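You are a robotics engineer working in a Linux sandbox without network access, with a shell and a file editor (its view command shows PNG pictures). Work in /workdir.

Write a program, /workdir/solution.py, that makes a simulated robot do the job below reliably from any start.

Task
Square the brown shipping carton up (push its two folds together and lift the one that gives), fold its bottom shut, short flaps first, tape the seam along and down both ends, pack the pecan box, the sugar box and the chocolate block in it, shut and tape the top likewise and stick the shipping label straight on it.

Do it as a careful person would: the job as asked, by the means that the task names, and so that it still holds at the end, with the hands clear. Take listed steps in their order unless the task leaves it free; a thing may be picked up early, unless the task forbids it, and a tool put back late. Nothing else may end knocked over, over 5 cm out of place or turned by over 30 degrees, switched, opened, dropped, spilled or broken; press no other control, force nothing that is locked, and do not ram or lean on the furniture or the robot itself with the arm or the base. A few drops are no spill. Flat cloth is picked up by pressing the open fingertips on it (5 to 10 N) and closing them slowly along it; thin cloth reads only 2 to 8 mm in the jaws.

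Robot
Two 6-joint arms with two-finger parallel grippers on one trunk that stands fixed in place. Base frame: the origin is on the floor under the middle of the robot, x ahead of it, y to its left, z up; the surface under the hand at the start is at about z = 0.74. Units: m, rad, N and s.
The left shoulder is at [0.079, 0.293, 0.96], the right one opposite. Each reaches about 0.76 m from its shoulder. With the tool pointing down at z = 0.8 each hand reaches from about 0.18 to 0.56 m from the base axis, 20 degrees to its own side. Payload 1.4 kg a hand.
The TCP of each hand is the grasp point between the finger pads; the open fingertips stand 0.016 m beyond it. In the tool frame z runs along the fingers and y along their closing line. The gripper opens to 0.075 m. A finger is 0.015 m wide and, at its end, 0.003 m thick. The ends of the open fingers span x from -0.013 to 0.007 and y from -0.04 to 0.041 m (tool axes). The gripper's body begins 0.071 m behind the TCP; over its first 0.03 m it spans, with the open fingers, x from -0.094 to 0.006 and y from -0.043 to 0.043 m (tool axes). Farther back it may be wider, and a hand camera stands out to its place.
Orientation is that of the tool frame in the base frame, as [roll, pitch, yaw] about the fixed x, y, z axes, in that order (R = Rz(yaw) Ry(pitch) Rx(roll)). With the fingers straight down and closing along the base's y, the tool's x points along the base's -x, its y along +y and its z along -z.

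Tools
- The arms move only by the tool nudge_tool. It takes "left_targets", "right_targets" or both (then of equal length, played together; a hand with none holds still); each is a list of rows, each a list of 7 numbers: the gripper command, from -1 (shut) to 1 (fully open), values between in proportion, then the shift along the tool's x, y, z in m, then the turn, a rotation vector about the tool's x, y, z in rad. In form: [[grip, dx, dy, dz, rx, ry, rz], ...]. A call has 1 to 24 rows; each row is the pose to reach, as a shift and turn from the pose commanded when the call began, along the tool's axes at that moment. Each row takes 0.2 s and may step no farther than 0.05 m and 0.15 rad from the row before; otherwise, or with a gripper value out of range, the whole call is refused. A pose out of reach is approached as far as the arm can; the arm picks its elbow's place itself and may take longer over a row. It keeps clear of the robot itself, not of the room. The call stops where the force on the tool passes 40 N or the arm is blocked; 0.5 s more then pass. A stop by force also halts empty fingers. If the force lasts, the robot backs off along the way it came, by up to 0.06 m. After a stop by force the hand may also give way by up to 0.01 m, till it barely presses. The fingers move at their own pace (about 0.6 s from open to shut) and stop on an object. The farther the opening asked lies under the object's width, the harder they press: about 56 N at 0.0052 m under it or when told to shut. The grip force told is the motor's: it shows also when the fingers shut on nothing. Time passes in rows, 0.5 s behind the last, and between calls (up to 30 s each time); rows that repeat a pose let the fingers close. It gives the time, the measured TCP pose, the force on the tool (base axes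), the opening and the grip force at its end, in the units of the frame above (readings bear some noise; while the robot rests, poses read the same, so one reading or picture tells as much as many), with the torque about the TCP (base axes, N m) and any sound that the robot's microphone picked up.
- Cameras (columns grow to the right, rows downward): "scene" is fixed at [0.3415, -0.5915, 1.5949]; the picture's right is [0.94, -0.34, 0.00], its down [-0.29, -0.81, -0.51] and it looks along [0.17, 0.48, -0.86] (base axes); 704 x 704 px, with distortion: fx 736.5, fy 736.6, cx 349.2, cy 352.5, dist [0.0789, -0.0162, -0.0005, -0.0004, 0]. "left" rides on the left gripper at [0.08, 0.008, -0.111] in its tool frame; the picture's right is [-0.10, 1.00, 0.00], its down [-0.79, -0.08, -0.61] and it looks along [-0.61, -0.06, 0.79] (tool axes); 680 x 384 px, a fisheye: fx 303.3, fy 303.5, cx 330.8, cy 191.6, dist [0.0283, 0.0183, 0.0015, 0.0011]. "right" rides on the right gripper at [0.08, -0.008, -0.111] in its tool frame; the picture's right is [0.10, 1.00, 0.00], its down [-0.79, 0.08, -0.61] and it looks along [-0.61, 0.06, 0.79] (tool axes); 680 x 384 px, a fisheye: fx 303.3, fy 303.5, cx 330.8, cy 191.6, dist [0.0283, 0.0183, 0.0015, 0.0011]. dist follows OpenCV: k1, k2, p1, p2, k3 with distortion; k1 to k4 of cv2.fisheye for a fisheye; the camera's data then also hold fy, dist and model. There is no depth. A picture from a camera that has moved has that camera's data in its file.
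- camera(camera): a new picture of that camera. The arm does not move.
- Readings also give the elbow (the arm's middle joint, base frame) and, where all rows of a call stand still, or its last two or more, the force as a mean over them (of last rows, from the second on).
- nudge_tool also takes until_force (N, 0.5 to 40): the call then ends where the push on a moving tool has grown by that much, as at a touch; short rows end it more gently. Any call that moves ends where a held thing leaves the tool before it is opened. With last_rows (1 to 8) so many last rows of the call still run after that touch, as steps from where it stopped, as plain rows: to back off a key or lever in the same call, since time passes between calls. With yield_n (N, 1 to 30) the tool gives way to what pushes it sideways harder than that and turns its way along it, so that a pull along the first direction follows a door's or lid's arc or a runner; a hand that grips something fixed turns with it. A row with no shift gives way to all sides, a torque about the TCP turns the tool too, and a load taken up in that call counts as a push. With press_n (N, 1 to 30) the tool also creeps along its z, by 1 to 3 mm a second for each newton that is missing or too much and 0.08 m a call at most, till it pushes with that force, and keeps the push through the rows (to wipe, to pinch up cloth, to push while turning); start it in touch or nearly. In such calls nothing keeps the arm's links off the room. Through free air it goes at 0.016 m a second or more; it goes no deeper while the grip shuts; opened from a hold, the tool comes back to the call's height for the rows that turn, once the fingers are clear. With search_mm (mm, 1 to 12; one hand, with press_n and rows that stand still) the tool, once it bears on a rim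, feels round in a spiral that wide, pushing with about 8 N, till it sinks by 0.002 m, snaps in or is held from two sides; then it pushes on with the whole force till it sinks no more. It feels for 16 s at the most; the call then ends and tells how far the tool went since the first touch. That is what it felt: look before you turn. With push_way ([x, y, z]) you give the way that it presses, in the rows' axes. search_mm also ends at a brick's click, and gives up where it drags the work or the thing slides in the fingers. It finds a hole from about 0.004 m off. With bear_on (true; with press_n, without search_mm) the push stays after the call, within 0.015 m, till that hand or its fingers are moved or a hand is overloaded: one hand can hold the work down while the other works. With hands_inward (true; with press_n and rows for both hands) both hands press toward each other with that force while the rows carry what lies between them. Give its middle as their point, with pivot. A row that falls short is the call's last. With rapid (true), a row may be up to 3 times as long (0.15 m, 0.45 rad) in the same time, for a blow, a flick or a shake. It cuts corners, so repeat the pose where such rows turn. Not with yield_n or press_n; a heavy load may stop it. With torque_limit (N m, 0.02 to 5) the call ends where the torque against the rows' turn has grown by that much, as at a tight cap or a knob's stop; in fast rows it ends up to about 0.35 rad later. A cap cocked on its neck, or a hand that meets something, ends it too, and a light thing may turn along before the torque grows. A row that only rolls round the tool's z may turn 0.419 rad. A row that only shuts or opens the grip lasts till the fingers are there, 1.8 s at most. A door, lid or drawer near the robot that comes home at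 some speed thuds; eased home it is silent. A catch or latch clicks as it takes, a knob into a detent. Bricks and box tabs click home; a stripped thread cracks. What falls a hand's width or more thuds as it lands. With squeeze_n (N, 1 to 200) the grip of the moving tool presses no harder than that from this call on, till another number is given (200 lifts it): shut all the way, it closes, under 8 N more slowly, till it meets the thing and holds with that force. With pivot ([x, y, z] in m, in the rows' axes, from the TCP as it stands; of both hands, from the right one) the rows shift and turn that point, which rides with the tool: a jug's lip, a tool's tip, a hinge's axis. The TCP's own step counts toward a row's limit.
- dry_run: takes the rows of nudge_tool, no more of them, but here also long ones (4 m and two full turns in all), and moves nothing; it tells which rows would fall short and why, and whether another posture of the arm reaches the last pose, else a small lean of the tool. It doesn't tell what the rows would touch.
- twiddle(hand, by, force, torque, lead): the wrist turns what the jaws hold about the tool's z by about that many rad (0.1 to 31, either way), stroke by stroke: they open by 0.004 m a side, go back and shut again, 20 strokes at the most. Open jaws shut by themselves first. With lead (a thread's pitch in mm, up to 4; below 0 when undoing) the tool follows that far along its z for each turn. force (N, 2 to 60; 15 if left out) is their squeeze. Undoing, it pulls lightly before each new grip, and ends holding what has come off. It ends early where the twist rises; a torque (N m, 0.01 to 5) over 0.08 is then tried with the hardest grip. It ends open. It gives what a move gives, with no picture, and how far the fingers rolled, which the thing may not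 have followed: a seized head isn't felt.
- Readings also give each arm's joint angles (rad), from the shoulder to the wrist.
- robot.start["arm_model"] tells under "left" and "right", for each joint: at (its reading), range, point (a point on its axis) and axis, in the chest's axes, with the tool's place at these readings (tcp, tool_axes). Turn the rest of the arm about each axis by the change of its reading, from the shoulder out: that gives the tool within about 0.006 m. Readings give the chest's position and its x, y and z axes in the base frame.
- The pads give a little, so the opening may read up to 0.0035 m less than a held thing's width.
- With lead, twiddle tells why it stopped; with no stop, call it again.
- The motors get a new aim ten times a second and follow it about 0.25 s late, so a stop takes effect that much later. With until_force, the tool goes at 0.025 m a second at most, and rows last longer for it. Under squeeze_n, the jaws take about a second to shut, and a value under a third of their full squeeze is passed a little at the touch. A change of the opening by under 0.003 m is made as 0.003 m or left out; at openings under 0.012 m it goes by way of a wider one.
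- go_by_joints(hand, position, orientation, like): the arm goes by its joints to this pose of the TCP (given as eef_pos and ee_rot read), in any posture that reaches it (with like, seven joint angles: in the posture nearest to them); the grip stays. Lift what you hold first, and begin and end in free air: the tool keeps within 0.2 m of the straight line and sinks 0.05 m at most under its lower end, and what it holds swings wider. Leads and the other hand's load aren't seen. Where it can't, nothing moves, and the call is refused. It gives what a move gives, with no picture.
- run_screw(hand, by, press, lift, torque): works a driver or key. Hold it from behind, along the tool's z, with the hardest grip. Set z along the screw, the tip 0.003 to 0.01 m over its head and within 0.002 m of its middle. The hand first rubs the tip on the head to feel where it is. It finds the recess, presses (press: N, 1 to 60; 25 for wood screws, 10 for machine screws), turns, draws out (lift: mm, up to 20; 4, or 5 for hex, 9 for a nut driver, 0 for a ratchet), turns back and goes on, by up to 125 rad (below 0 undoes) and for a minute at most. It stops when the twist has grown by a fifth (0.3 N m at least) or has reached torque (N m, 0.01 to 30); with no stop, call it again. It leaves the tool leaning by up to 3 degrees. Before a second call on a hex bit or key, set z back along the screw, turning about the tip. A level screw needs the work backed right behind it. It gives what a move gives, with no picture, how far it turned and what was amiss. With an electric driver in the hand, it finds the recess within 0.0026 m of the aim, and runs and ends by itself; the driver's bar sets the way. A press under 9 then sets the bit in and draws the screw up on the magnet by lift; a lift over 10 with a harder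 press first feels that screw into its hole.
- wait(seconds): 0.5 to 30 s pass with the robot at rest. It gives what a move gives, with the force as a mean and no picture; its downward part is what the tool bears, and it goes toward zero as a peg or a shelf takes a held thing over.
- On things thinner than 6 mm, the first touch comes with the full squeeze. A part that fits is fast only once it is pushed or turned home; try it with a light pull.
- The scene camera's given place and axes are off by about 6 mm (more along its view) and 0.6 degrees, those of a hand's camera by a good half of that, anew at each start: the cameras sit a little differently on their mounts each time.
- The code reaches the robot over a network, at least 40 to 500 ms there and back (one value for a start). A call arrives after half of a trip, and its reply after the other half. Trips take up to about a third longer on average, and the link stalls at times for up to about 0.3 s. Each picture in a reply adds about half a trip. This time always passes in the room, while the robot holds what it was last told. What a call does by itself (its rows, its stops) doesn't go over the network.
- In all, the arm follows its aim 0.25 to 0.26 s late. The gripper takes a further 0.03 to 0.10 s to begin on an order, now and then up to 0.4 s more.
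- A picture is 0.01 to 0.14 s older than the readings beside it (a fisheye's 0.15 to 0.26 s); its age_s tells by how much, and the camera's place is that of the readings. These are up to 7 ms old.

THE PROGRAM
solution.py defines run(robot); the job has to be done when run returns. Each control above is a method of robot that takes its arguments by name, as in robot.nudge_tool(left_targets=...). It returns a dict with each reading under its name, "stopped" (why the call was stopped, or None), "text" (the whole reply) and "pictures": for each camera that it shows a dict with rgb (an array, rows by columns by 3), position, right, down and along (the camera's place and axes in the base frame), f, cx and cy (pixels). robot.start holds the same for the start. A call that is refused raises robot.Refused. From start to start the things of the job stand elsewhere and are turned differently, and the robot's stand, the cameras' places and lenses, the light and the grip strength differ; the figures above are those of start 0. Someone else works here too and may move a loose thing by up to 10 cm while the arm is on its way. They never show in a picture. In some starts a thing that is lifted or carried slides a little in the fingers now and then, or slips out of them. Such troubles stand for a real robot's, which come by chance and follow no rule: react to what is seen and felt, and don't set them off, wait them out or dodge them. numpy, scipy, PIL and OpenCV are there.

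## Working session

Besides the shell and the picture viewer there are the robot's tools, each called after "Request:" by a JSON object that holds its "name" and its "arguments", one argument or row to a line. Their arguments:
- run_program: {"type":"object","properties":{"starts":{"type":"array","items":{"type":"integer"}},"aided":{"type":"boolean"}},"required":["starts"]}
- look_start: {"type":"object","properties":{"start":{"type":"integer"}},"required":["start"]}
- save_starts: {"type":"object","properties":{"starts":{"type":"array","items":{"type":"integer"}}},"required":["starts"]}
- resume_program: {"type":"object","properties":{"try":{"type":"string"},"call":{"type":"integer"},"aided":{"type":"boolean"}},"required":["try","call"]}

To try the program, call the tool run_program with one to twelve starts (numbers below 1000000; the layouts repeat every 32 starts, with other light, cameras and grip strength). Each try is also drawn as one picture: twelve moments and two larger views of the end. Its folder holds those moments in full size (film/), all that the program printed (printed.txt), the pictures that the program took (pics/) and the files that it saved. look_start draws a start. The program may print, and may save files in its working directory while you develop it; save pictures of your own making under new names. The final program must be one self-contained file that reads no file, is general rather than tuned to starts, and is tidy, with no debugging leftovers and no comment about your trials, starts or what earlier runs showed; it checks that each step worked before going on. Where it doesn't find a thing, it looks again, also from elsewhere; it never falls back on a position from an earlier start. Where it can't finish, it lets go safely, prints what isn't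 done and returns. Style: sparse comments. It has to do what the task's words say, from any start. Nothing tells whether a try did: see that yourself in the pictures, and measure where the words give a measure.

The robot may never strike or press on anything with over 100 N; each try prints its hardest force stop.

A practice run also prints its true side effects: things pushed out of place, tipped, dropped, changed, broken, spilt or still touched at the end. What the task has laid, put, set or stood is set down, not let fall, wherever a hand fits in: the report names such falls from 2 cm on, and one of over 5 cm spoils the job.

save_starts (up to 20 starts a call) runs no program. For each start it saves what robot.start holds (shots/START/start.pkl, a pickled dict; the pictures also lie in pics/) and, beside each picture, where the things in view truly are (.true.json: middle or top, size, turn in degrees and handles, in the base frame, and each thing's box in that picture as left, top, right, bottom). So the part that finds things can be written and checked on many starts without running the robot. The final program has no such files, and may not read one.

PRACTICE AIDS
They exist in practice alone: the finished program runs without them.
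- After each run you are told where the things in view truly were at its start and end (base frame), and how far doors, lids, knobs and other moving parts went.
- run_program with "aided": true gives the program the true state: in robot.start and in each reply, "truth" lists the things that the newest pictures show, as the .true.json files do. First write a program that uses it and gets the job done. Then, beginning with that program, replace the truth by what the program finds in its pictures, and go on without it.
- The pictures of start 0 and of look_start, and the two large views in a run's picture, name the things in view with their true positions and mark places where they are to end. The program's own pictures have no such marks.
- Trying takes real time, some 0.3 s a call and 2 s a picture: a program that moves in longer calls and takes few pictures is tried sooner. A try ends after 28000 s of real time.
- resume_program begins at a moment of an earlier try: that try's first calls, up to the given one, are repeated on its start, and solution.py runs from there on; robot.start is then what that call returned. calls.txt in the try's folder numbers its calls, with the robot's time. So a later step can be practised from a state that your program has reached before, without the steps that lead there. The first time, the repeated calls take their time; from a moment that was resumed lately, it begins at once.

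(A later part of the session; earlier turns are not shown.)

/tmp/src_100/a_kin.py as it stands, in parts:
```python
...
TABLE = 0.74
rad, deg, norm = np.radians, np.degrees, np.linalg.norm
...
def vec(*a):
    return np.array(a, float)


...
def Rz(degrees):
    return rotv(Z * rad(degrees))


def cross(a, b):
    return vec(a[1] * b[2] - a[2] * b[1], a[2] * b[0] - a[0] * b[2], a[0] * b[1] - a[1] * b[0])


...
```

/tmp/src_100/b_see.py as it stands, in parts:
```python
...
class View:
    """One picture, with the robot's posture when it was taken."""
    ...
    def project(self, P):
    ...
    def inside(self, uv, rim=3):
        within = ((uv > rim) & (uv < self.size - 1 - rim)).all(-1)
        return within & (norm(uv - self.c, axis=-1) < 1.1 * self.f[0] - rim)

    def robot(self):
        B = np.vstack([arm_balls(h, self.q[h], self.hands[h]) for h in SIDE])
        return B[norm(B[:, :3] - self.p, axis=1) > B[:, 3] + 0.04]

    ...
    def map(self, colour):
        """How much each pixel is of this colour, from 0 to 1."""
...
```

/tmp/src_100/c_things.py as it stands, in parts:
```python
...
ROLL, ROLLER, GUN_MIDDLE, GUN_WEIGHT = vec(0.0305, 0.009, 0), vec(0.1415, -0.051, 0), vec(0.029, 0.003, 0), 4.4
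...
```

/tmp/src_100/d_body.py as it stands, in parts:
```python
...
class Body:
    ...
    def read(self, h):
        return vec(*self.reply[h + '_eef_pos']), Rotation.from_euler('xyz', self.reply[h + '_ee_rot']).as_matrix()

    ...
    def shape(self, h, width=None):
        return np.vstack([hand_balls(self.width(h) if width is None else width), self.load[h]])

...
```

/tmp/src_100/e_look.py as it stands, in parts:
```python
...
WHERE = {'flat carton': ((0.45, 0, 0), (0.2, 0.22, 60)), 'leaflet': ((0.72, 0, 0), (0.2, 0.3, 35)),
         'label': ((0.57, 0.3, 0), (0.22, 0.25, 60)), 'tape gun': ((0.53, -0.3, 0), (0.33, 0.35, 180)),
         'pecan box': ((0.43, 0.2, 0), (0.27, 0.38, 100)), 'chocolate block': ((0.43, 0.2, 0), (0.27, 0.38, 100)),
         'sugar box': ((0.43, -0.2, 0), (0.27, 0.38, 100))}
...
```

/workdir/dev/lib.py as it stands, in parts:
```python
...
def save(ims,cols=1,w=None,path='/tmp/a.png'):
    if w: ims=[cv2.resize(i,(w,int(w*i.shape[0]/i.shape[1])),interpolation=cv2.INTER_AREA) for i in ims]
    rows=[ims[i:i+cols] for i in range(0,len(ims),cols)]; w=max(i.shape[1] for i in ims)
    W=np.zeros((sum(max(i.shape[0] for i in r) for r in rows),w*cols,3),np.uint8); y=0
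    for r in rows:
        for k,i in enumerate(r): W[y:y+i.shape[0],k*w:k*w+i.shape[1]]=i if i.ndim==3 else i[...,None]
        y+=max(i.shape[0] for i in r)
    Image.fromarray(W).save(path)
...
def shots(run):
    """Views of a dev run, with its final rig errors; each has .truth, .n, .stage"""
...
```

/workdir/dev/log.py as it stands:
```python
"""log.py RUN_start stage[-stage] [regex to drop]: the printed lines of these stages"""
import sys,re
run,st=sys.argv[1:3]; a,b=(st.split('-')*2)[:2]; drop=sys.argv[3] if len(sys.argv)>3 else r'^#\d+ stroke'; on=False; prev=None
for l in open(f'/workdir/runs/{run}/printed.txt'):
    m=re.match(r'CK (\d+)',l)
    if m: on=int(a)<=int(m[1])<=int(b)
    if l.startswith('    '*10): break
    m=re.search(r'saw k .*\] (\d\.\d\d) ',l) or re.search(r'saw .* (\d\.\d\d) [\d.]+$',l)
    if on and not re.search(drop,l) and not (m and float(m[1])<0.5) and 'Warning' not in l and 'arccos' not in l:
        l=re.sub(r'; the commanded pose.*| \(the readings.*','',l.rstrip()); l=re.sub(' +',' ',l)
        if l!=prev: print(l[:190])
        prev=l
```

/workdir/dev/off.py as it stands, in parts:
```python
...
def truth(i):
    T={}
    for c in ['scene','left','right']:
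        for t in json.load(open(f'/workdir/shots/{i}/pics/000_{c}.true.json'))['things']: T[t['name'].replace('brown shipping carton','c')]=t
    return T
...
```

```bash
cd /workdir; sed -n 80,200p dev/hooks.py; cat dev/b7.py; ls -d runs/100*; cat > /tmp/t2.py <<'E'
exec(open('/workdir/dev/lib.py').read())
import os
for d in sorted(glob.glob('/workdir/runs/100_*'))+['/workdir/runs/101_start34','/workdir/runs/101_start39','/workdir/runs/099_start22','/workdir/runs/099_start6']:
    try: S,_=shots(os.path.basename(d))
    except Exception as e: print(d,'ERR',e); continue
    last=None
    for s in S:
        t=s.truth.get('red tape gun')
        if t and (t['tilt']>8) and t['centre'][2]<0.85:
            key=tuple(np.round(t['centre'],2))
            if key!=last: print(os.path.basename(d),s.n,s.name,{k:v for k,v in t.items() if k not in('box','name','size')})
            last=key
E
python3 /tmp/t2.py 2>&1 | cut -c1-300
```

```text
        g = vec(*t['centre']); d = vec(*t['handles'][0]) - g
        beta = deg(np.arctan2(d[2], d @ k.u) + np.arctan2(0.017, 0.0935)); side = deg(np.arcsin(d @ k.v / 0.095))
        r = g + gun_axes(k, beta) @ ROLLER - k.at(0, 0, 0) - k.v * sin(side) * 0.14
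        s.say('roller true', mm(k.R.T @ r), 'b%d s%d' % (beta, side), 'est', mm(s.last_at), s.truth_line())
    def log_off(s, h, off, loud=False):
        print('#%d off %s %d%s' % (s.robot.n, h, off * 1e3, ' !' * loud))
        if loud: OUT.append('OFF %s %d' % (h[0], off * 1e3))
    def log_stroke(s, st, want, at, g, G):
        s.last_at = at
        s.say('stroke', np.array(want), 'e', mm(at - vec(0, *want[:2])), 'F', (st.k.R.T @ s.push('right', g + G @ ROLLER, (g + G @ GUN_MIDDLE, GUN_WEIGHT * Z))).round(1), s.reply.get('heard') or '', quiet=True)
    def log_match(s, name, guess, place, share, length):
        T, e = {**s.first, **s.seen}, ''
        t = T.get({'tape gun': 'red tape gun', 'label': 'shipping label', 'flat carton': 'c back wall'}.get(name, name))
        if t:
            p = vec(*t['centre'][:2], t.get('yaw', 0) + 90 * (name == 'label'))
            if name == 'flat carton': yaw = heading(-vec(*t['axis'])); p = vec(*(vec(*t['centre']) + Rz(yaw) @ Y * 0.08)[:2], yaw)
            e = xyy(vec(*(place - p)[:2], wrap(place[2] - p[2], 180)))
        s.say('saw', name[:7], xyy(place), 'e' + e, '%.2f %.1f' % (share, length), quiet=share > 0.7 and name != 'flat carton')
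    def log_carton(s, guess, k, share, length):
        s.say('saw k', xyy(k.place), 'sk%d' % k.skew, np.round(k.upper).astype(int), '%.2f %.1f' % (share, length), '|', s.truth_line())
    def log_label(s, off, share, length, values):
        t, K, k, T = s.seen.get('shipping label'), true_carton(s.seen), s.carton, ''
        if t and K:
            u = K[1][:, 0] * np.sign(K[1][:, 0] @ k.u); kt = k._replace(c=K[0], R=frame(Z, cross(u, Z)))
            T = 'true %s y%.1f t%d %s' % (mm(kt.R.T @ (vec(*t['centre']) - kt.at(LABEL_V, 0, 0))), wrap(t['yaw'] - heading(kt.v), 180), t['tilt'], t['foot_top_z'])
        s.say('label', mm(off[:2]), '%.1f %.2f %.1f' % (off[2], share, length), T)
    def checkpoint(s, tag):
        d = {k: v for k, v in s.__dict__.items() if k not in ('robot', 'reply', 'shots', 'seen', 'rig', 'carton', 'views', 'look_again')}
        d.update(error=s.rig.error, grey=s.rig.greys, k=s.carton and tuple(s.carton), calls=s.robot.n)
        pickle.dump(d, open('ck_%s%s.pkl' % (s.stage, tag), 'wb'))
        print('CK %s%s call %d time %.0f real %.0f' % (s.stage, tag, s.robot.n, s.reply['time'], time.time() - s.t0))
    def skip(s, i):
        if i < s.stage: return True
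        s.stage = i; s.checkpoint(''); OUT.append('[%d]' % i)
        if i > LAST: raise Done
    def failed(s, name, trouble):
        OUT.append('FAIL %s: %s' % (name, str(trouble)[:150])); print('#%d' % s.robot.n, ' '.join('%s:%d' % (f.name, f.lineno) for f in traceback.extract_tb(trouble.__traceback__)))
        if STRICT and s.stage > 1 and sum(l.startswith('FAIL') and 'carton up' not in l for l in OUT[OUT.index('[2]') if '[2]' in OUT else 0:]) >= STRICT: s.shoot('scene'); raise Done


def develop(robot):
    job = Dev(Spy(robot)); job.shots, job.seen, job.stage = [], {}, 0
    job.first = {t['name'].replace('brown shipping carton', 'c'): t for t in robot.start.get('truth') or []}
    if STATE:
        d = pickle.loads(base64.b64decode(STATE)); job.rig.error, grey, k = d.pop('error'), d.pop('grey'), d.pop('k'); job.rig.greys = {n: g if isinstance(g, list) else [g] for n, g in grey.items()}
        job.carton, job.robot.n = k and Carton(*k), d.pop('calls'); job.__dict__.update(d)
        for h in SIDE:
            if norm(job.sent[h][0] - job.read(h)[0]) > 0.012 and not len(job.load[h]):
                OUT.append('RESYNC ' + h); job.reply = job.robot.go_by_joints(hand=h, position=list(job.reply[h + '_eef_pos']), orientation=list(job.reply[h + '_ee_rot']))
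                job.sent[h], job.opening[h] = job.read(h), job.width(h)
    job.t0 = time.time()
    try:
        BODY(job) if BODY else job.work()
    except Done: pass
    except Exception: OUT.append(traceback.format_exc()[-600:])
    pickle.dump((job.shots, job.rig.error), open('shots.pkl', 'wb'))
    print("\t" * 0 + " " * (2200 - min(TAIL, len('\n'.join(OUT)))) + '\n' + '\n'.join(OUT)[-TAIL:] + '\ncalls %d time %.0f real %.0f' % (job.robot.n, job.reply['time'], time.time() - job.t0))

def arm_drop(job, n):
    spy = job.robot; real = spy.robot
    def nudge(**kw):
        rows = kw.get('right_targets')
        if rows and len(job.load['right']) and job.drop is not None:
            if job.drop < len(rows):
                rows = [list(r) for r in rows[:job.drop + 3]]; rows += [list(rows[-1])] * (job.drop + 3 - len(rows)) if len(rows) < 22 else []
                for r in rows[job.drop:]: r[0] = 0.5
                job.drop = None; r = real.nudge_tool(right_targets=rows); spy.n += 2
                r = dict(real.go_by_joints(hand='right', position=list(r['right_eef_pos']), orientation=list(r['right_ee_rot'])))
                r['stopped'] = 'the held thing left the tool'; job.opening['right'] = 0.056
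                return r
            job.drop -= len(rows)
        spy.n += 1
        return real.nudge_tool(**kw)
    spy.nudge_tool = nudge; job.drop = n

def BODY(job):
    job.survey(); job.stage = 4
    rng = np.random.default_rng(int(job.home[0] * 1e5))
    class Landed(Exception): pass
    for trial in range(7):
        k = carton(SEAM_PLACE, STANDING, AJAR, SHUT if rng.random() < 0.5 else OPEN); job.expect(k)
        n = int(rng.integers(10, 36)); arm_drop(job, n)
        def failed(name, trouble):
            if isinstance(trouble, Slipped): job.lay_gun(TAPING_GRIP); raise Landed
            OUT.append('FAIL %s' % trouble)
        job.failed = failed
        try:
            grip = job.take_gun(k, lambda grip: Stroke(job, k, grip).pose(*POISED))
            left, job.drop = job.drop, None
            job.lay_gun(grip); OUT.append('no drop: rows %d' % (n - left)); continue
        except Landed: pass
        except Trouble as t: OUT.append('END %s' % t); return
        job.drop = None
        job.watch(vec(0.55, -0.3, 0.77), ['right'], 0.36, 0)
        t = job.seen.get('red tape gun')
        OUT.append('row %d -> %s' % (n, t and '%s y%d t%d' % (mm(t['centre']), t['yaw'], t['tilt'])))
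        if not t or t['tilt'] > 8:
            job.checkpoint('down')
            for a in (1, 2, 3):
                with suppress(Trouble): job.watch(vec(*(t['centre'] if t else (0.55, -0.3, 0.77))), ['right'], 0.36, a)
            return
runs/100_start1
runs/100_start10
runs/100_start11
runs/100_start12
runs/100_start2
runs/100_start31
runs/100_start5
runs/100_start7
100_start1 70 scene {'centre': [0.593, -0.163, 0.797], 'yaw': -164.0, 'tilt': 92, 'foot_top_z': [0.677, 0.918], 'handles': [[0.682, -0.137, 0.775]]}
100_start10 72 scene {'centre': [0.622, -0.367, 0.767], 'yaw': 152.0, 'tilt': 176, 'foot_top_z': [0.727, 0.808], 'handles': [[0.697, -0.426, 0.761]]}
100_start12 71 scene {'centre': [0.579, -0.272, 0.775], 'yaw': 176.0, 'tilt': 12, 'foot_top_z': [0.734, 0.816], 'handles': [[0.674, -0.261, 0.779]]}
100_start31 72 scene {'centre': [0.697, -0.236, 0.789], 'yaw': 173.0, 'tilt': 90, 'foot_top_z': [0.676, 0.903], 'handles': [[0.79, -0.248, 0.772]]}
100_start5 73 scene {'centre': [0.66, -0.314, 0.768], 'yaw': -145.0, 'tilt': 177, 'foot_top_z': [0.73, 0.805], 'handles': [[0.747, -0.274, 0.763]]}
101_start34 590 scene {'centre': [0.616, -0.244, 0.789], 'yaw': -166.0, 'tilt': 90, 'foot_top_z': [0.676, 0.903], 'handles': [[0.707, -0.221, 0.772]]}
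101_start39 502 scene {'centre': [0.61, -0.133, 0.791], 'yaw': -149.0, 'tilt': 49, 'foot_top_z': [0.684, 0.898], 'handles': [[0.683, -0.074, 0.776]]}
099_start22 229 scene {'centre': [0.734, -0.314, 0.789], 'yaw': 119.0, 'tilt': 115, 'foot_top_z': [0.704, 0.873], 'handles': [[0.772, -0.397, 0.763]]}
```

```bash
cd /workdir; cat src/a_kin.py; cat dev/sim.py
```

```text
"""Squares a flat carton, tapes its bottom, packs it, tapes its top and labels it."""
import itertools
from contextlib import contextmanager, suppress
from functools import partial
from typing import NamedTuple

import cv2
import numpy as np
from scipy.spatial.distance import cdist
from scipy.spatial.transform import Rotation

X, Y, Z = np.eye(3)
SIDE = {'left': 1, 'right': -1}
OTHER = {'left': 'right', 'right': 'left'}
TABLE = 0.74
rad, deg, norm = np.radians, np.degrees, np.linalg.norm


class Trouble(Exception):
    """A step that did not work out."""


# ---------------------------------------------------------------- geometry

def vec(*a):
    return np.array(a, float)


def unit(v):
    return np.asarray(v, float) / norm(v)


def sin(degrees):
    return np.sin(rad(degrees))


def cos(degrees):
    return np.cos(rad(degrees))


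def wrap(degrees, period=360):
    return (degrees + period / 2) % period - period / 2


def rotv(v):
    return cv2.Rodrigues(np.asarray(v, float))[0]


def logr(R):
    return Rotation.from_matrix(R).as_rotvec()


def Rx(degrees):
    return rotv(X * rad(degrees))


def Ry(degrees):
    return rotv(Y * rad(degrees))


def Rz(degrees):
    return rotv(Z * rad(degrees))


def cross(a, b):
    return vec(a[1] * b[2] - a[2] * b[1], a[2] * b[0] - a[0] * b[2], a[0] * b[1] - a[1] * b[0])


def frame(z, x):
    z = unit(z)
    x = unit(x - z * (x @ z))
    return np.column_stack([x, cross(z, x), z])


def heading(v):
    return deg(np.arctan2(v[1], v[0]))


def box(centre, size, R=np.eye(3)):
    return np.asarray(centre, float), R, np.asarray(size, float) / 2


def placed(boxes, p, R):
    return [(p + R @ c, R @ A, half) for c, A, half in boxes]


def distance(boxes, P):
    """How far each point lies outside the nearest box."""
    c, R, half = (np.array(column) for column in zip(*boxes))
    d = np.abs((P - c[:, None]) @ R) - half[:, None]
    return (norm(np.maximum(d, 0), axis=-1) + np.minimum(d.max(-1), 0)).min(0)


def lattice(boxes, step):
    """Points that fill the boxes."""
    out = []
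    for c, R, half in boxes:
        ticks = [np.linspace(-h, h, int(2 * h / step) + 2) if h > 0.003 else [0] for h in half]
        out.append(c + np.array(list(itertools.product(*ticks))) @ R.T)
    return np.vstack(out)


def balls(a, b, n, r, r2=None):
    return np.column_stack([np.linspace(a, b, n), np.linspace(r, r2 or r, n)])


def apart(A, B):
    """The gap between two sets of balls."""
    return (cdist(A[:, :3], B[:, :3]) - A[:, 3:] - B[:, 3]).min()


# ---------------------------------------------------------------- the arms

DOWN = frame(-Z, -X)
TIP = vec(0, 0, 0.016)
LOW = vec(-2.583, -1.536, 0.035, -1.536, 0.035, -2.059)
HIGH = vec(3.019, 2.059, 3.054, 1.536, 3.107, 2.059)
STIFFNESS = vec(80, 80, 80, 10, 10, 10)
TRUNK = [box([0, 0, 0.8], [0.1, 0.1, 1.6]), box([0.06, 0, 0.872], [0.23, 0.9, 0.054]),
         *(box([0.06, y, 0.95], [0.11, 0.11, 0.12]) for y in (-0.3, 0.3))]


def ik(h, p, R):
    """Joint angles for a tool pose, and the least distance to a joint limit (below 0: out of reach)."""
    s, z = SIDE[h], R[:, 2]
    w = p - 0.1663 * z - 0.044 * R[:, 0] - vec(0.06, 0.3 * s, 0.96)
    az = np.arctan2(w[1], w[0])
    e, n = vec(np.cos(az), np.sin(az), 0), vec(-np.sin(az), np.cos(az), 0)
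    pitch = np.arctan2(z @ e, z[2]) % (2 * np.pi)
    a, b = w @ e - 0.02 - 0.074 * np.sin(pitch), w[2] - 0.074 * np.cos(pitch)
    l1, l2 = 0.264, np.hypot(0.06, 0.245)
    c = (a * a + b * b - l1 * l1 - l2 * l2) / (2 * l1 * l2)
    bend = np.arccos(np.clip(c, -1, 1))
    q2 = np.arctan2(a, b) - np.arctan2(l2 * np.sin(bend), l1 + l2 * np.cos(bend))
    q3 = bend + np.arctan2(0.06, 0.245)
    x0 = np.cos(pitch) * e - np.sin(pitch) * Z
    q6 = -s * np.arctan2(R[:, 0] @ cross(z, x0), R[:, 0] @ x0)
    q = vec(-s * az, q2, q3, pitch - q2 - q3, np.arccos(np.clip(-s * (z @ n), -1, 1)), q6)
    return q, min((q - LOW).min(), (HIGH - q).min(), 10 * (l1 + l2 - np.hypot(a, b)) - 0.015)


def links(h, q):
    """Shoulder, elbow, fourth joint and wrist."""
    e = vec(np.cos(q[0]), -SIDE[h] * np.sin(q[0]), 0)
    upper, fore, across, last = (np.sin(t) * e + np.cos(t) * Z
                                 for t in (q[1], q[1] + q[2], q[1] + q[2] + np.pi / 2, q[1] + q[2] + q[3]))
    shoulder = vec(0.06, 0.3 * SIDE[h], 0.96) + 0.02 * e
    elbow = shoulder + 0.264 * upper
    fourth = elbow + 0.245 * fore - 0.06 * across
    return shoulder, elbow, fourth, fourth + 0.074 * last


def fk(h, q):
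    s = SIDE[h]
    R = rotv(Z * -s * q[0]) @ rotv(Y * q[1:4].sum()) @ rotv(X * s * (np.pi / 2 - q[4])) @ rotv(Z * -s * q[5])
    return links(h, q)[3] + 0.1663 * R[:, 2] + 0.044 * R[:, 0], R


def axes(h, q):
    """A point on each joint's axis, and its direction."""
    s = SIDE[h]
    shoulder, elbow, fourth, wrist = links(h, q)
    A = rotv(Z * -s * q[0])
    B = A @ rotv(Y * q[1:4].sum())
    z = B @ rotv(X * s * (np.pi / 2 - q[4])) @ Z
    return (np.array([vec(0.06, 0.3 * s, 0.96), shoulder, elbow, fourth, wrist, wrist]),
            np.array([-s * Z, A @ Y, A @ Y, A @ Y, -s * B @ X, -s * z]))


def torques(h, q, point, force):
    P, A = axes(h, q)
    return (A * np.cross(point - P, force)).sum(1)


def own_weight(h, q):
    """Roughly the torques that the arm's weight puts on its joints."""
    P, A = axes(h, q)
    p, R = fk(h, q)
    middles = np.array([(P[1] + P[2]) / 2, (P[2] + P[3]) / 2, (P[3] + P[4]) / 2, p + R @ vec(-0.04, 0, -0.11)])
    borne = vec(14, 10, 4.5, 8) * (np.arange(6)[:, None] < [2, 3, 4, 6])
    levers = borne @ middles - borne.sum(1)[:, None] * P
    return A[:, 1] * levers[:, 0] - A[:, 0] * levers[:, 1]


def loaded(h, p, R, *loads):
    """The pose to command so that the soft arm rests at (p, R) while it exerts these (point, force) loads."""
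    q = ik(h, p, R)[0]
    return fk(h, q + sum(torques(h, q, point, force) for point, force in loads) / STIFFNESS)


def touch(h, point, R, force=np.zeros(3), at=TIP):
    """The command that brings the tool's point `at` to `point`, pushing with `force`."""
    return loaded(h, point - R @ at, R, (point, force))


def back(pose, by):
    return pose[0] - by * pose[1][:, 2], pose[1]


def hand_balls(width):
    """The gripper with its camera as balls (x, y, z, radius) in the tool frame."""
    parts = [balls([-0.044, 0, -0.11], [-0.044, 0, -0.15], 3, 0.03), balls([0, 0, -0.118], [0.08, 0, -0.115], 6, 0.01, 0.019)]
    for s, (x0, x1) in itertools.product((-1, 1), ((0.002, -0.005), (-0.004, -0.044), (-0.008, -0.083))):
        parts.append(balls([x0, s * (width / 2 + 0.002), 0.012], [x1, s * (width / 2 + 0.012), -0.052], 7, 0.005, 0.013))
    parts += [balls([-0.081, y, -0.086], [-0.007, y, -0.086], 5, 0.017) for y in (-0.029, 0, 0.029)]
    return np.vstack(parts)


def arm_balls(h, q, hand):
    p, R = fk(h, q)
    shoulder, elbow, fourth, wrist = links(h, q)
    motor = unit(cross(rotv(Z * -SIDE[h] * q[0]) @ Y, wrist - fourth))
    return np.vstack([np.column_stack([p + hand[:, :3] @ R.T, hand[:, 3]]),
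                      balls(shoulder, elbow, 5, 0.05), balls(elbow, fourth, 8, 0.05, 0.04), balls(fourth, wrist, 2, 0.04),
                      balls(wrist - 0.03 * motor, wrist - 0.065 * motor, 2, 0.037)])


"""Kinematic stand-in: sim.py starts... ; prints troubles, least clearances and joint margins per stage"""
import sys,inspect,traceback,os
exec(open('/workdir/dev/lib.py').read())
L=pickle.load(open('/workdir/dev/layouts.pkl','rb'))
class Fake:
    class Refused(Exception): pass
    def __init__(s,st):
        s.r={k:v for k,v in st.items() if k!='pictures'}; s.start=dict(s.r); s.n=0; s.rows=0
    def nudge_tool(s,**kw):
        s.n+=1; s.r['stopped']=None; s.r['heard']='rip snap'
        for h in SIDE:
            rows=kw.get(h+'_targets')
            if not rows: continue
            A=np.vstack([np.zeros(7),rows]); assert 1<=len(rows)<=24
            assert norm(np.diff(A[:,1:4],axis=0),axis=1).max()<=0.05
            assert max(norm(logr(rotv(a).T@rotv(b))) for a,b in zip(A[:,4:],A[1:,4:]))<=0.15
            p,R=vec(*s.r[h+'_eef_pos']),rpy(s.r[h+'_ee_rot'])
            s.r[h+'_eef_pos']=p+R@A[-1,1:4]; s.r[h+'_ee_rot']=Rotation.from_matrix(R@rotv(A[-1,4:])).as_euler('xyz'); s.r[h+'_width']=(A[-1,0]+1)*0.0375
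        s.rows+=len(A)-1
        return dict(s.r)
    def wait(s,seconds): s.n+=1; return dict(s.r)
def caller(skip=('move','go','both','jaws','settle','step','caller','withdraw','to','rows')):
    f=sys._getframe()
    while f.f_code.co_name in skip: f=f.f_back
    return '%s:%d'%(f.f_code.co_name,f.f_lineno) if f.f_code.co_name!='travel' else 'travel<%s:%d'%(f.f_back.f_code.co_name,f.f_back.f_lineno)
class Sim(Job):
    pics=0
    def say(s,*a,**k):
        if LOUD: print('   ',*[np.round(x,3) if isinstance(x,(np.ndarray,float)) else x for x in a])
    def peek(s,*a): pass
    log_off=log_match=log_carton=log_stroke=checkpoint=peek_gun=peek
    def skip(s,i): s.stage=i; return i>LAST
    def failed(s,name,t): s.notes.append('FAIL[%d] %s @%s'%(s.stage,t,' '.join('%s:%d'%(f.name,f.lineno) for f in traceback.extract_tb(t.__traceback__)[1:5]))); raise StopIteration
    def shoot(s,name): s.pics+=1
    def calibrate(s):
        for n,p in s.true.items(): s.note(n,p)
    def match(s,name,views,guess): s.note(name,guess); return guess
    def seek(s,name,views): return s.places[name]
    def match_carton(s,views,k,**kw): return k.put(k.place),1
    def gun_in_hand(s,grip): return grip
    def sight_roller(s,k,grip): return k
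    def taped(s): return True
    def see_label(s,*a): return np.zeros(3)
    def push_folds(s,pose,*steps,**o): s.both(pose,*steps,**o); return 0
    def tip(s,h,*a):
        return super().tip(h,*a)
    def press_flap(s,h,name,pose,counter):
        k=s.carton; f=5.5 if name in SIDE else 8.5
        for a,x in((0,0),(24,f),(41,f),(58,f),(75,f),(90,f+4)): s.move({h:[pose(k,h,a,x,max(0,a-24))],OTHER[h]:[counter(x*cos(a-14))]},step=0.01)
        return k
    def note_flaps(s,before,tips):
        if before.upper[0]<30 and len(tips)==2 and o.get('one'): s.expect(s.carton._replace(upper=(0,0,0,0)))
    def drag_flat(s):
        goal=s.flat_spot(s.places['flat carton']); old=s.find
        seen=[]
        def find(name,*a):
            if seen: s.note(name,goal)
            seen.append(1); return old(name,*a)
        s.find=find; r=super().drag_flat(); s.find=old; return r
    def jaws(s,h,opening,**o):
        super().jaws(h,opening,**o); f=sys._getframe(1)
        if opening==0 and 'squeeze_n' in o: s.reply[h+'_width']=s.robot.r[h+'_width']=f.f_locals.get('width',0.003*(s.stage<11))
    def move(s,ways,step=0.015,turn=0.1,*a,**kw):
        rows=s.rows(ways,step,turn); who=caller()
        if not who.startswith('travel'):
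          n=len(next(iter(rows.values())))
          for i in range(0,n,2) if n>1 else [0]:
            B={}
            for h in SIDE:
                q,m=ik(h,*(rows[h][i] if h in rows else s.aim(h))); B[h]=arm_balls(h,q,s.shape(h))
                if h not in rows: continue
                if m<0.0: s.worst(who,h[0]+' limit',m*100)
                for name,boxes in {**s.world,'trunk':TRUNK}.items():
                    b=B[h][:len(s.shape(h))] if name=='trunk' else B[h]
                    if name in('carton','flat carton','table') or (name==sys._getframe(2).f_locals.get('name')): continue
                    if name=='tape gun' and who.split(':')[0] in('close_in','let_gun_go','shift_gun'): continue
                    d=(distance(boxes,b[:,:3])-b[:,3]).min()
                    if d<0: s.worst(who,h[0]+' '+name,d*1e3)
            d=apart(*B.values())
            if d<0.0: s.worst(who,'arms',d*1e3)
        return super().move(ways,step,turn,*a,**kw)
    def worst(s,who,what,d): key='[%d]%s %s'%(s.stage,who.split(':')[0] if not LOUD else who,what); s.bad[key]=min(s.bad.get(key,0),d)
    def expect(s,k):
        super().expect(k); P=lattice(k.plates(),0.02)
        for name,boxes in s.world.items():
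            if name not in('carton','table') and (d:=distance(boxes,P).min())<0: s.worst(caller(('expect','caller','see_carton')),'carton in '+name,d*1e3)
if os.path.exists('/workdir/dev/sim_extra.py'): exec(open('/workdir/dev/sim_extra.py').read())
o=dict(a.split('=') for a in sys.argv[1:] if '=' in a); LAST=int(o.get('last',99)); LOUD=int(o.get('loud',0))
for n in [int(a) for a in sys.argv[1:] if '=' not in a] or range(32):
    job=Sim(Fake(pickle.load(open(f'/workdir/shots/{n}/start.pkl','rb')))); job.true=L[n]; job.notes=[]; job.bad={}; t=time.time()
    try: job.work()
    except StopIteration: pass
    except Exception: job.notes.append(traceback.format_exc()[-700:])
    print(n,'calls %d rows %d pics %d %.0fs'%(job.robot.n,job.robot.rows,job.pics,time.time()-t),'; '.join('%s %d'%x for x in job.bad.items() if x[1]<=-1),*job.notes,flush=True)
```

```bash
cd /workdir; cat > /tmp/t3.py <<'E'
exec(open('/workdir/dev/lib.py').read())
ims=[]
for run,n0,n1 in (('100_start10',72,99),('100_start5',73,99),('100_start1',70,99),('100_start31',72,99),('101_start34',590,604),('101_start39',502,520)):
    S,_=shots(run); c=0
    for s in S:
        t=s.truth.get('red tape gun')
        if n0<=s.n<=n1 and t and c<4:
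            v=s(); uv=v.project(vec(*t['centre'])).astype(int); im=np.pad(v.rgb,((200,200),(200,200),(0,0)))[uv[1]+100:uv[1]+300,uv[0]+80:uv[0]+320]
            im=np.clip(255*(im/255)**0.7,0,255).astype(np.uint8).copy(); cv2.putText(im,'%s %d%s'%(run[-2:],s.n,s.name[0]),(3,14),0,0.5,(255,255,0)); ims.append(im); c+=1
    print(run,[ '%d%s'%(s.n,s.name[0]) for s in S if n0<=s.n<=n1])
save(ims,4,300)
E
python3 /tmp/t3.py
```

```text
100_start10 ['72s', '73r']
100_start5 ['73s', '74r']
100_start1 ['70s', '71r']
100_start31 ['72s', '73r']
101_start34 ['590s', '591l', '592r', '594s', '595r', '597s', '598r', '600s', '601r', '603s', '604r']
101_start39 ['502s', '503r', '505s', '506r', '508s', '509r', '511s', '512r']
```

View /tmp/a.png

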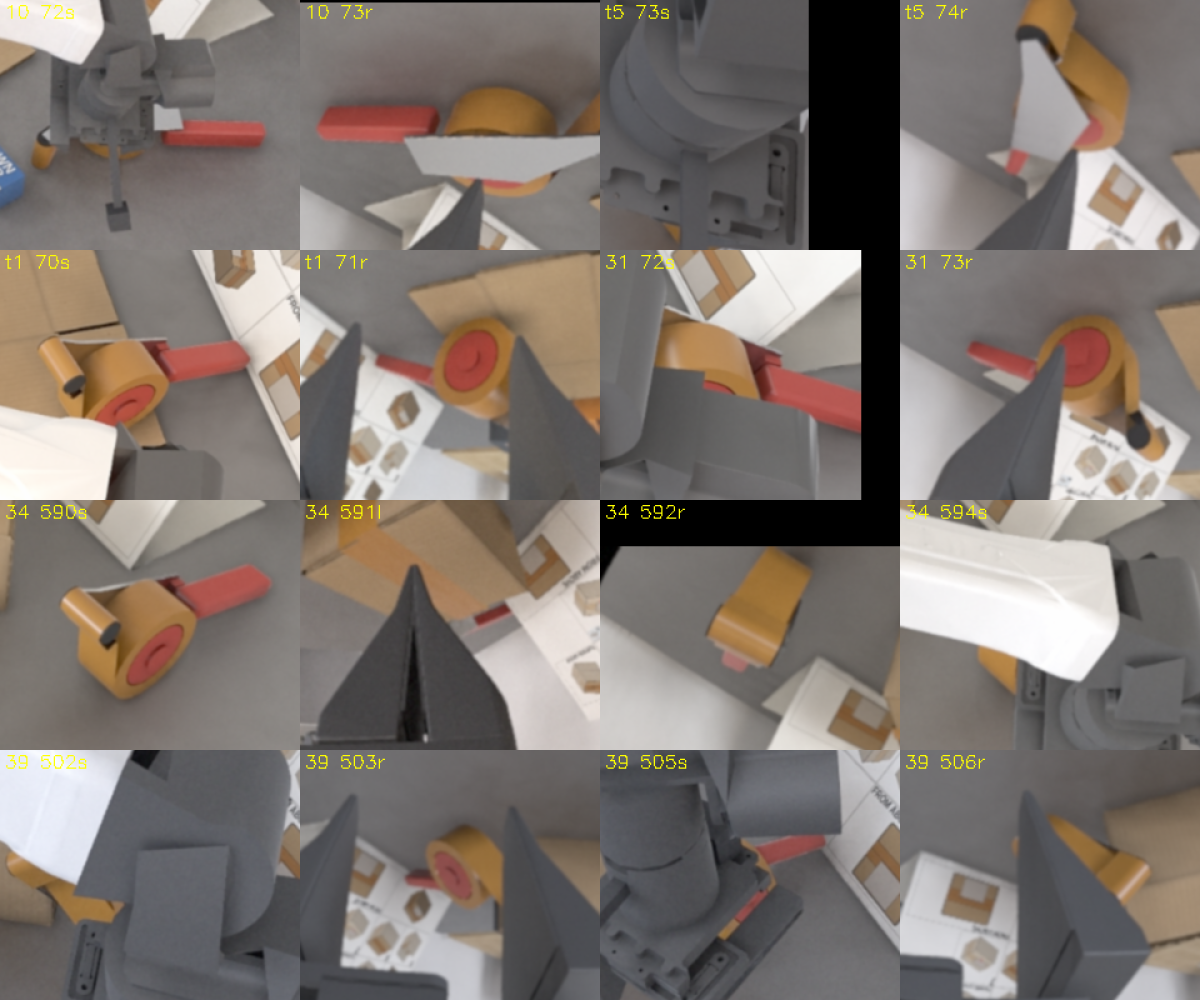

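```bash
cd /workdir; cat dev/ed.py; python3 dev/log.py 101_start22 0 | grep "tape" | head -5; grep -n "KINDS" src/*.py | cut -c1-150; cat > /tmp/gs.py <<'E'
def gun_skin():
    """Points on the gun's coloured faces, as rows of point and normal, by colour. x runs from the handle to the roller, z toward the hub."""
    round_, across = [Rz(a) @ X for a in range(0, 360, 15)], (-0.018, -0.006, 0.006, 0.018)
    tape = Rz(42) @ X
    strip = np.linspace(ROLL + 0.054 * tape, ROLLER + 0.012 * tape, 9)[3:]
    orange = [(ROLL + 0.054 * d + z * Z, d) for d in round_ for z in across] + [(ROLL + 0.046 * d + 0.024 * Z, 1.3 * Z) for d in round_]
    orange += [(ROLL + 0.046 * d - 0.024 * Z, -Z) for d in round_[3:10]] + [(ROLLER + 0.012 * d + z * Z, d) for d in round_[::4] for z in across]
    orange += [(p + z * Z, s * tape) for p in strip for z in across for s in (1, -0.5)]
    red = [(ROLL + r * d + 0.025 * Z, Z) for r, n in ((0.031, 1), (0.016, 3)) for d in round_[::n]]
    red += [(vec(x, -0.017, 0) + (n + s * cross(X, n)) * (0, 0.011, 0.015), n)
            for x in np.linspace(-0.148, -0.035, 10) for n in (Y, -Y, Z, -Z) for s in (-0.5, 0.5)]
    return {'orange': np.array(orange), 'red': np.array(red)}


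GUN_HULL = np.array([ROLL + 0.054 * Rz(a) @ X + z * Z for a in range(0, 360, 15) for z in (-0.024, 0.024)]
                    + [ROLL + vec(x, y, -0.029) for x, y in ((-0.07, -0.03), (0, 0.03), (0.11, -0.06))]
                    + [ROLLER + vec(x, y, z) for x, y in ((0.012, 0), (0, -0.012)) for z in (-0.026, 0.026)]
                    + [vec(-0.153, y, z) for y in (-0.028, -0.006) for z in (-0.015, 0.015)])


def gun_at(lie):
    """The origin and axes of a gun that touches the table, from (x and y of its roll, yaw, pitch, roll); also of many at once."""
    G = Rotation.from_euler('ZYX', lie[..., 2:], degrees=True).as_matrix()
    g = lie[..., :3] - G @ ROLL
    g[..., 2] = TABLE - (G[..., 2, :] @ GUN_HULL.T).min(-1)
    return g, G


def search_gun(views, centre, spread):
    """The lie in which the gun's faces best cover their colours."""
    rng, skin = np.random.default_rng(0), gun_skin()

    def score(lies, every):
        (g, G), total = gun_at(lies), 0
        for colour, rows in skin.items():
            P, N = (rows[::every, i] @ G.transpose(0, 2, 1) for i in (0, 1))
            for view in views:
                to = view.p - P - g[:, None]
                facing = np.maximum(0, (N * to).sum(-1) / norm(to, axis=-1))
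                total = total + (facing * view.bears_out(colour, P + g[:, None])).sum(1)
        return total * every

    rests = np.array([(0, 0), (0, 0), (0, 180), (-21, -90), (0, 90), (-10, -45), (0, 45)])
    lies = np.column_stack([vec(*centre) + rng.uniform(-1, 1, (9000, 3)) * spread, rests[rng.integers(len(rests), size=9000)]])
    scores, shake = score(lies, 7), vec(0.02, 0.02, 30, 8, 25)
    for n in np.geomspace(80, 4, 16).astype(int):
        tried = lies[np.argsort(-scores)[:n], None] + rng.normal(size=(n, 480 // n, 5)) * shake * (np.arange(480 // n) > 0)[:, None]
        scores = score(tried.reshape(-1, 5), 3 if n > 20 else 1).reshape(n, -1)
        lies, scores, shake = tried[np.arange(n), scores.argmax(1)], scores.max(1), shake * 0.84
    search_gun.score = scores.max()  # DEV
    return lies[scores.argmax()]


def clear(self):
    if 'clear' not in self.maps:
        mask, B = np.ones(self.rgb.shape[:2], np.uint8), self.robot()
        B = B[(B[:, :3] - self.p) @ self.R[:, 2] > 0.02]
        for (u, v), r in zip(self.project(B[:, :3]), self.f[0] * (B[:, 3] + 0.004) / norm(B[:, :3] - self.p, axis=1)):
            cv2.circle(mask, (int(u), int(v)), int(r), 0, -1)
        self.maps['clear'] = mask
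    return self.maps['clear']
def bears_out(self, colour, P):
    uv = self.project(P)
    u, v = np.moveaxis(np.clip(uv, 0, self.size - 1).astype(int), -1, 0)
    return self.inside(uv) * self.clear()[v, u] * (self.map(colour)[v, u] - 0.35)
View.clear=clear; View.bears_out=bears_out
E
cat > /tmp/t4.py <<'E'
exec(open('/workdir/dev/lib.py').read()); exec(open('/tmp/gs.py').read())
ims=[]
def show(views,lie,tag):
    g,G=gun_at(lie)
    for v in views:
        im=np.clip(255*(v.rgb/255)**0.7,0,255).astype(np.uint8).copy()
        for col,rows in gun_skin().items():
            P=g+rows[:,0]@G.T; N=rows[:,1]@G.T; f=((v.p-P)*N).sum(1)>0
            for p in v.project(P[f]): cv2.circle(im,tuple(p.astype(int).tolist()),1,(0,255,0) if col=='red' else (0,0,255),-1)
        uv=np.clip(v.project(g),0,v.size).astype(int); im=np.pad(im,((200,200),(200,200),(0,0)))[uv[1]+100:uv[1]+300,uv[0]+80:uv[0]+320].copy(); cv2.putText(im,tag,(3,14),0,0.5,(255,255,0)); ims.append(im)
for run,ns in (('100_start10',(72,73)),('100_start5',(73,74)),('100_start1',(70,71)),('100_start31',(72,73)),('100_start12',(71,72)),('101_start34',(594,595)),('101_start34',(597,598)),('101_start39',(502,503)),('101_start39',(505,506)),('101_start39',(508,509)),('099_start22',(229,230))):
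    S,_=shots(run); V=[s() for s in S if s.n in ns]; t=[v.truth['red tape gun'] for v in V if 'red tape gun' in v.truth][0]
    t0=time.time(); lie=search_gun(V,*WHERE['tape gun']); g,G=gun_at(lie)
    print(run,ns,lie.round(2),'e',((g-t['centre'])*1e3).round(),'yaw',t['yaw'],'tilt',t['tilt'],round(deg(np.arccos(G[2,2]))),'score %.0f'%search_gun.score,'%.1fs'%(time.time()-t0)); show(V,lie,run[-2:])
save(ims,6,220)
E
python3 /tmp/t4.py
```

```text
def sub(path, *pairs):
    path='/workdir/'+path; s=open(path).read()
    for a,b in pairs:
        assert s.count(a)==1,(path,a[:60],s.count(a))
        s=s.replace(a,b)
    open(path,'w').write(s)
def between(path,a,b,new):
    path='/workdir/'+path; s=open(path).read(); i=s.index(a); j=s.index(b,i) if b else len(s); open(path,'w').write(s[:i]+new+s[j:])
#45 saw tape gu (396 -488 168) e(-192 -3 -1) 0.50 1.9
src/c_things.py:58:KINDS = {'flat carton': flat_carton(), 'tape gun': gun(GUN_HEIGHT), 'label': feeder(), 'leaflet': leaflet(),
src/e_look.py:49:        self.places[name], self.world[name] = place, stood(KINDS[name].solid, place)
src/e_look.py:55:            fits.append(fit(views, on_table(KINDS[name].edges), guess + Rz(guess[2]) @ vec(x, y, 0), vec(0.02, 0.02, 12),
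src/e_look.py:69:        guess = search(views, KINDS[name].patches, *WHERE[name])
src/e_look.py:91:        middle, kind = vec(0.44, 0, TABLE + 0.02), KINDS['flat carton']
src/f_fold.py:157:        P = lattice(KINDS['flat carton'].solid, 0.02)
src/g_tape.py:88:        P, work = lattice(KINDS['tape gun'].solid, 0.02), [box([0.44, -0.01, TABLE], [0.32, 0.32, 0.2])]
src/g_tape.py:118:        place, P = self.places[name], lattice(KINDS[name].solid, 0.02)
src/g_tape.py:156:        now, P = self.places['tape gun'], lattice(KINDS['tape gun'].solid, 0.02)
100_start10 (72, 73) [  0.6   -0.33 150.49  -1.44 175.24] e [ 3. 13.  1.] yaw 152.0 tilt 176 175 score 36 0.7s
100_start5 (73, 74) [  0.45   0.08 127.94 -10.94  41.83] e [-186.  374.   30.] yaw -145.0 tilt 177 43 score 7 0.7s
100_start1 (70, 71) [   0.54   -0.18 -165.15  -23.19  -87.23] e [-20.  -4.  -2.] yaw -164.0 tilt 92 87 score 72 0.7s
100_start31 (72, 73) [   0.63   -0.26 -190.77   -7.64  -90.75] e [-38. -26.  10.] yaw 173.0 tilt 90 91 score 29 0.7s
100_start12 (71, 72) [  0.54  -0.27 174.38  -0.88  -7.5 ] e [-9.  5. -2.] yaw 176.0 tilt 12 8 score 94 0.6s
101_start34 (594, 595) [   0.57   -0.26 -167.13  -20.51  -87.57] e [-13.  -9.   3.] yaw -166.0 tilt 90 88 score 35 0.7s
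101_start34 (597, 598) [   0.58   -0.26 -165.84  -21.61  -89.83] e [-10.  -3.   2.] yaw -166.0 tilt 90 90 score 28 0.7s
101_start39 (502, 503) [   0.57   -0.17 -149.77  -18.08  -49.25] e [-17. -12.   3.] yaw -149.0 tilt 49 52 score 26 0.7s
101_start39 (505, 506) [   0.6     0.03 -133.98   -0.86  182.3 ] e [ 15. 178. -25.] yaw -149.0 tilt 49 178 score 13 0.6s
101_start39 (508, 509) [   0.56   -0.16 -132.09  -19.34  -53.41] e [-32.  -3.   4.] yaw -149.0 tilt 49 56 score 45 0.7s
099_start22 (229, 230) [  0.67  -0.32 134.39  -9.69 104.88] e [-41. -26.   7.] yaw 119.0 tilt 115 105 score 15 0.6s
```

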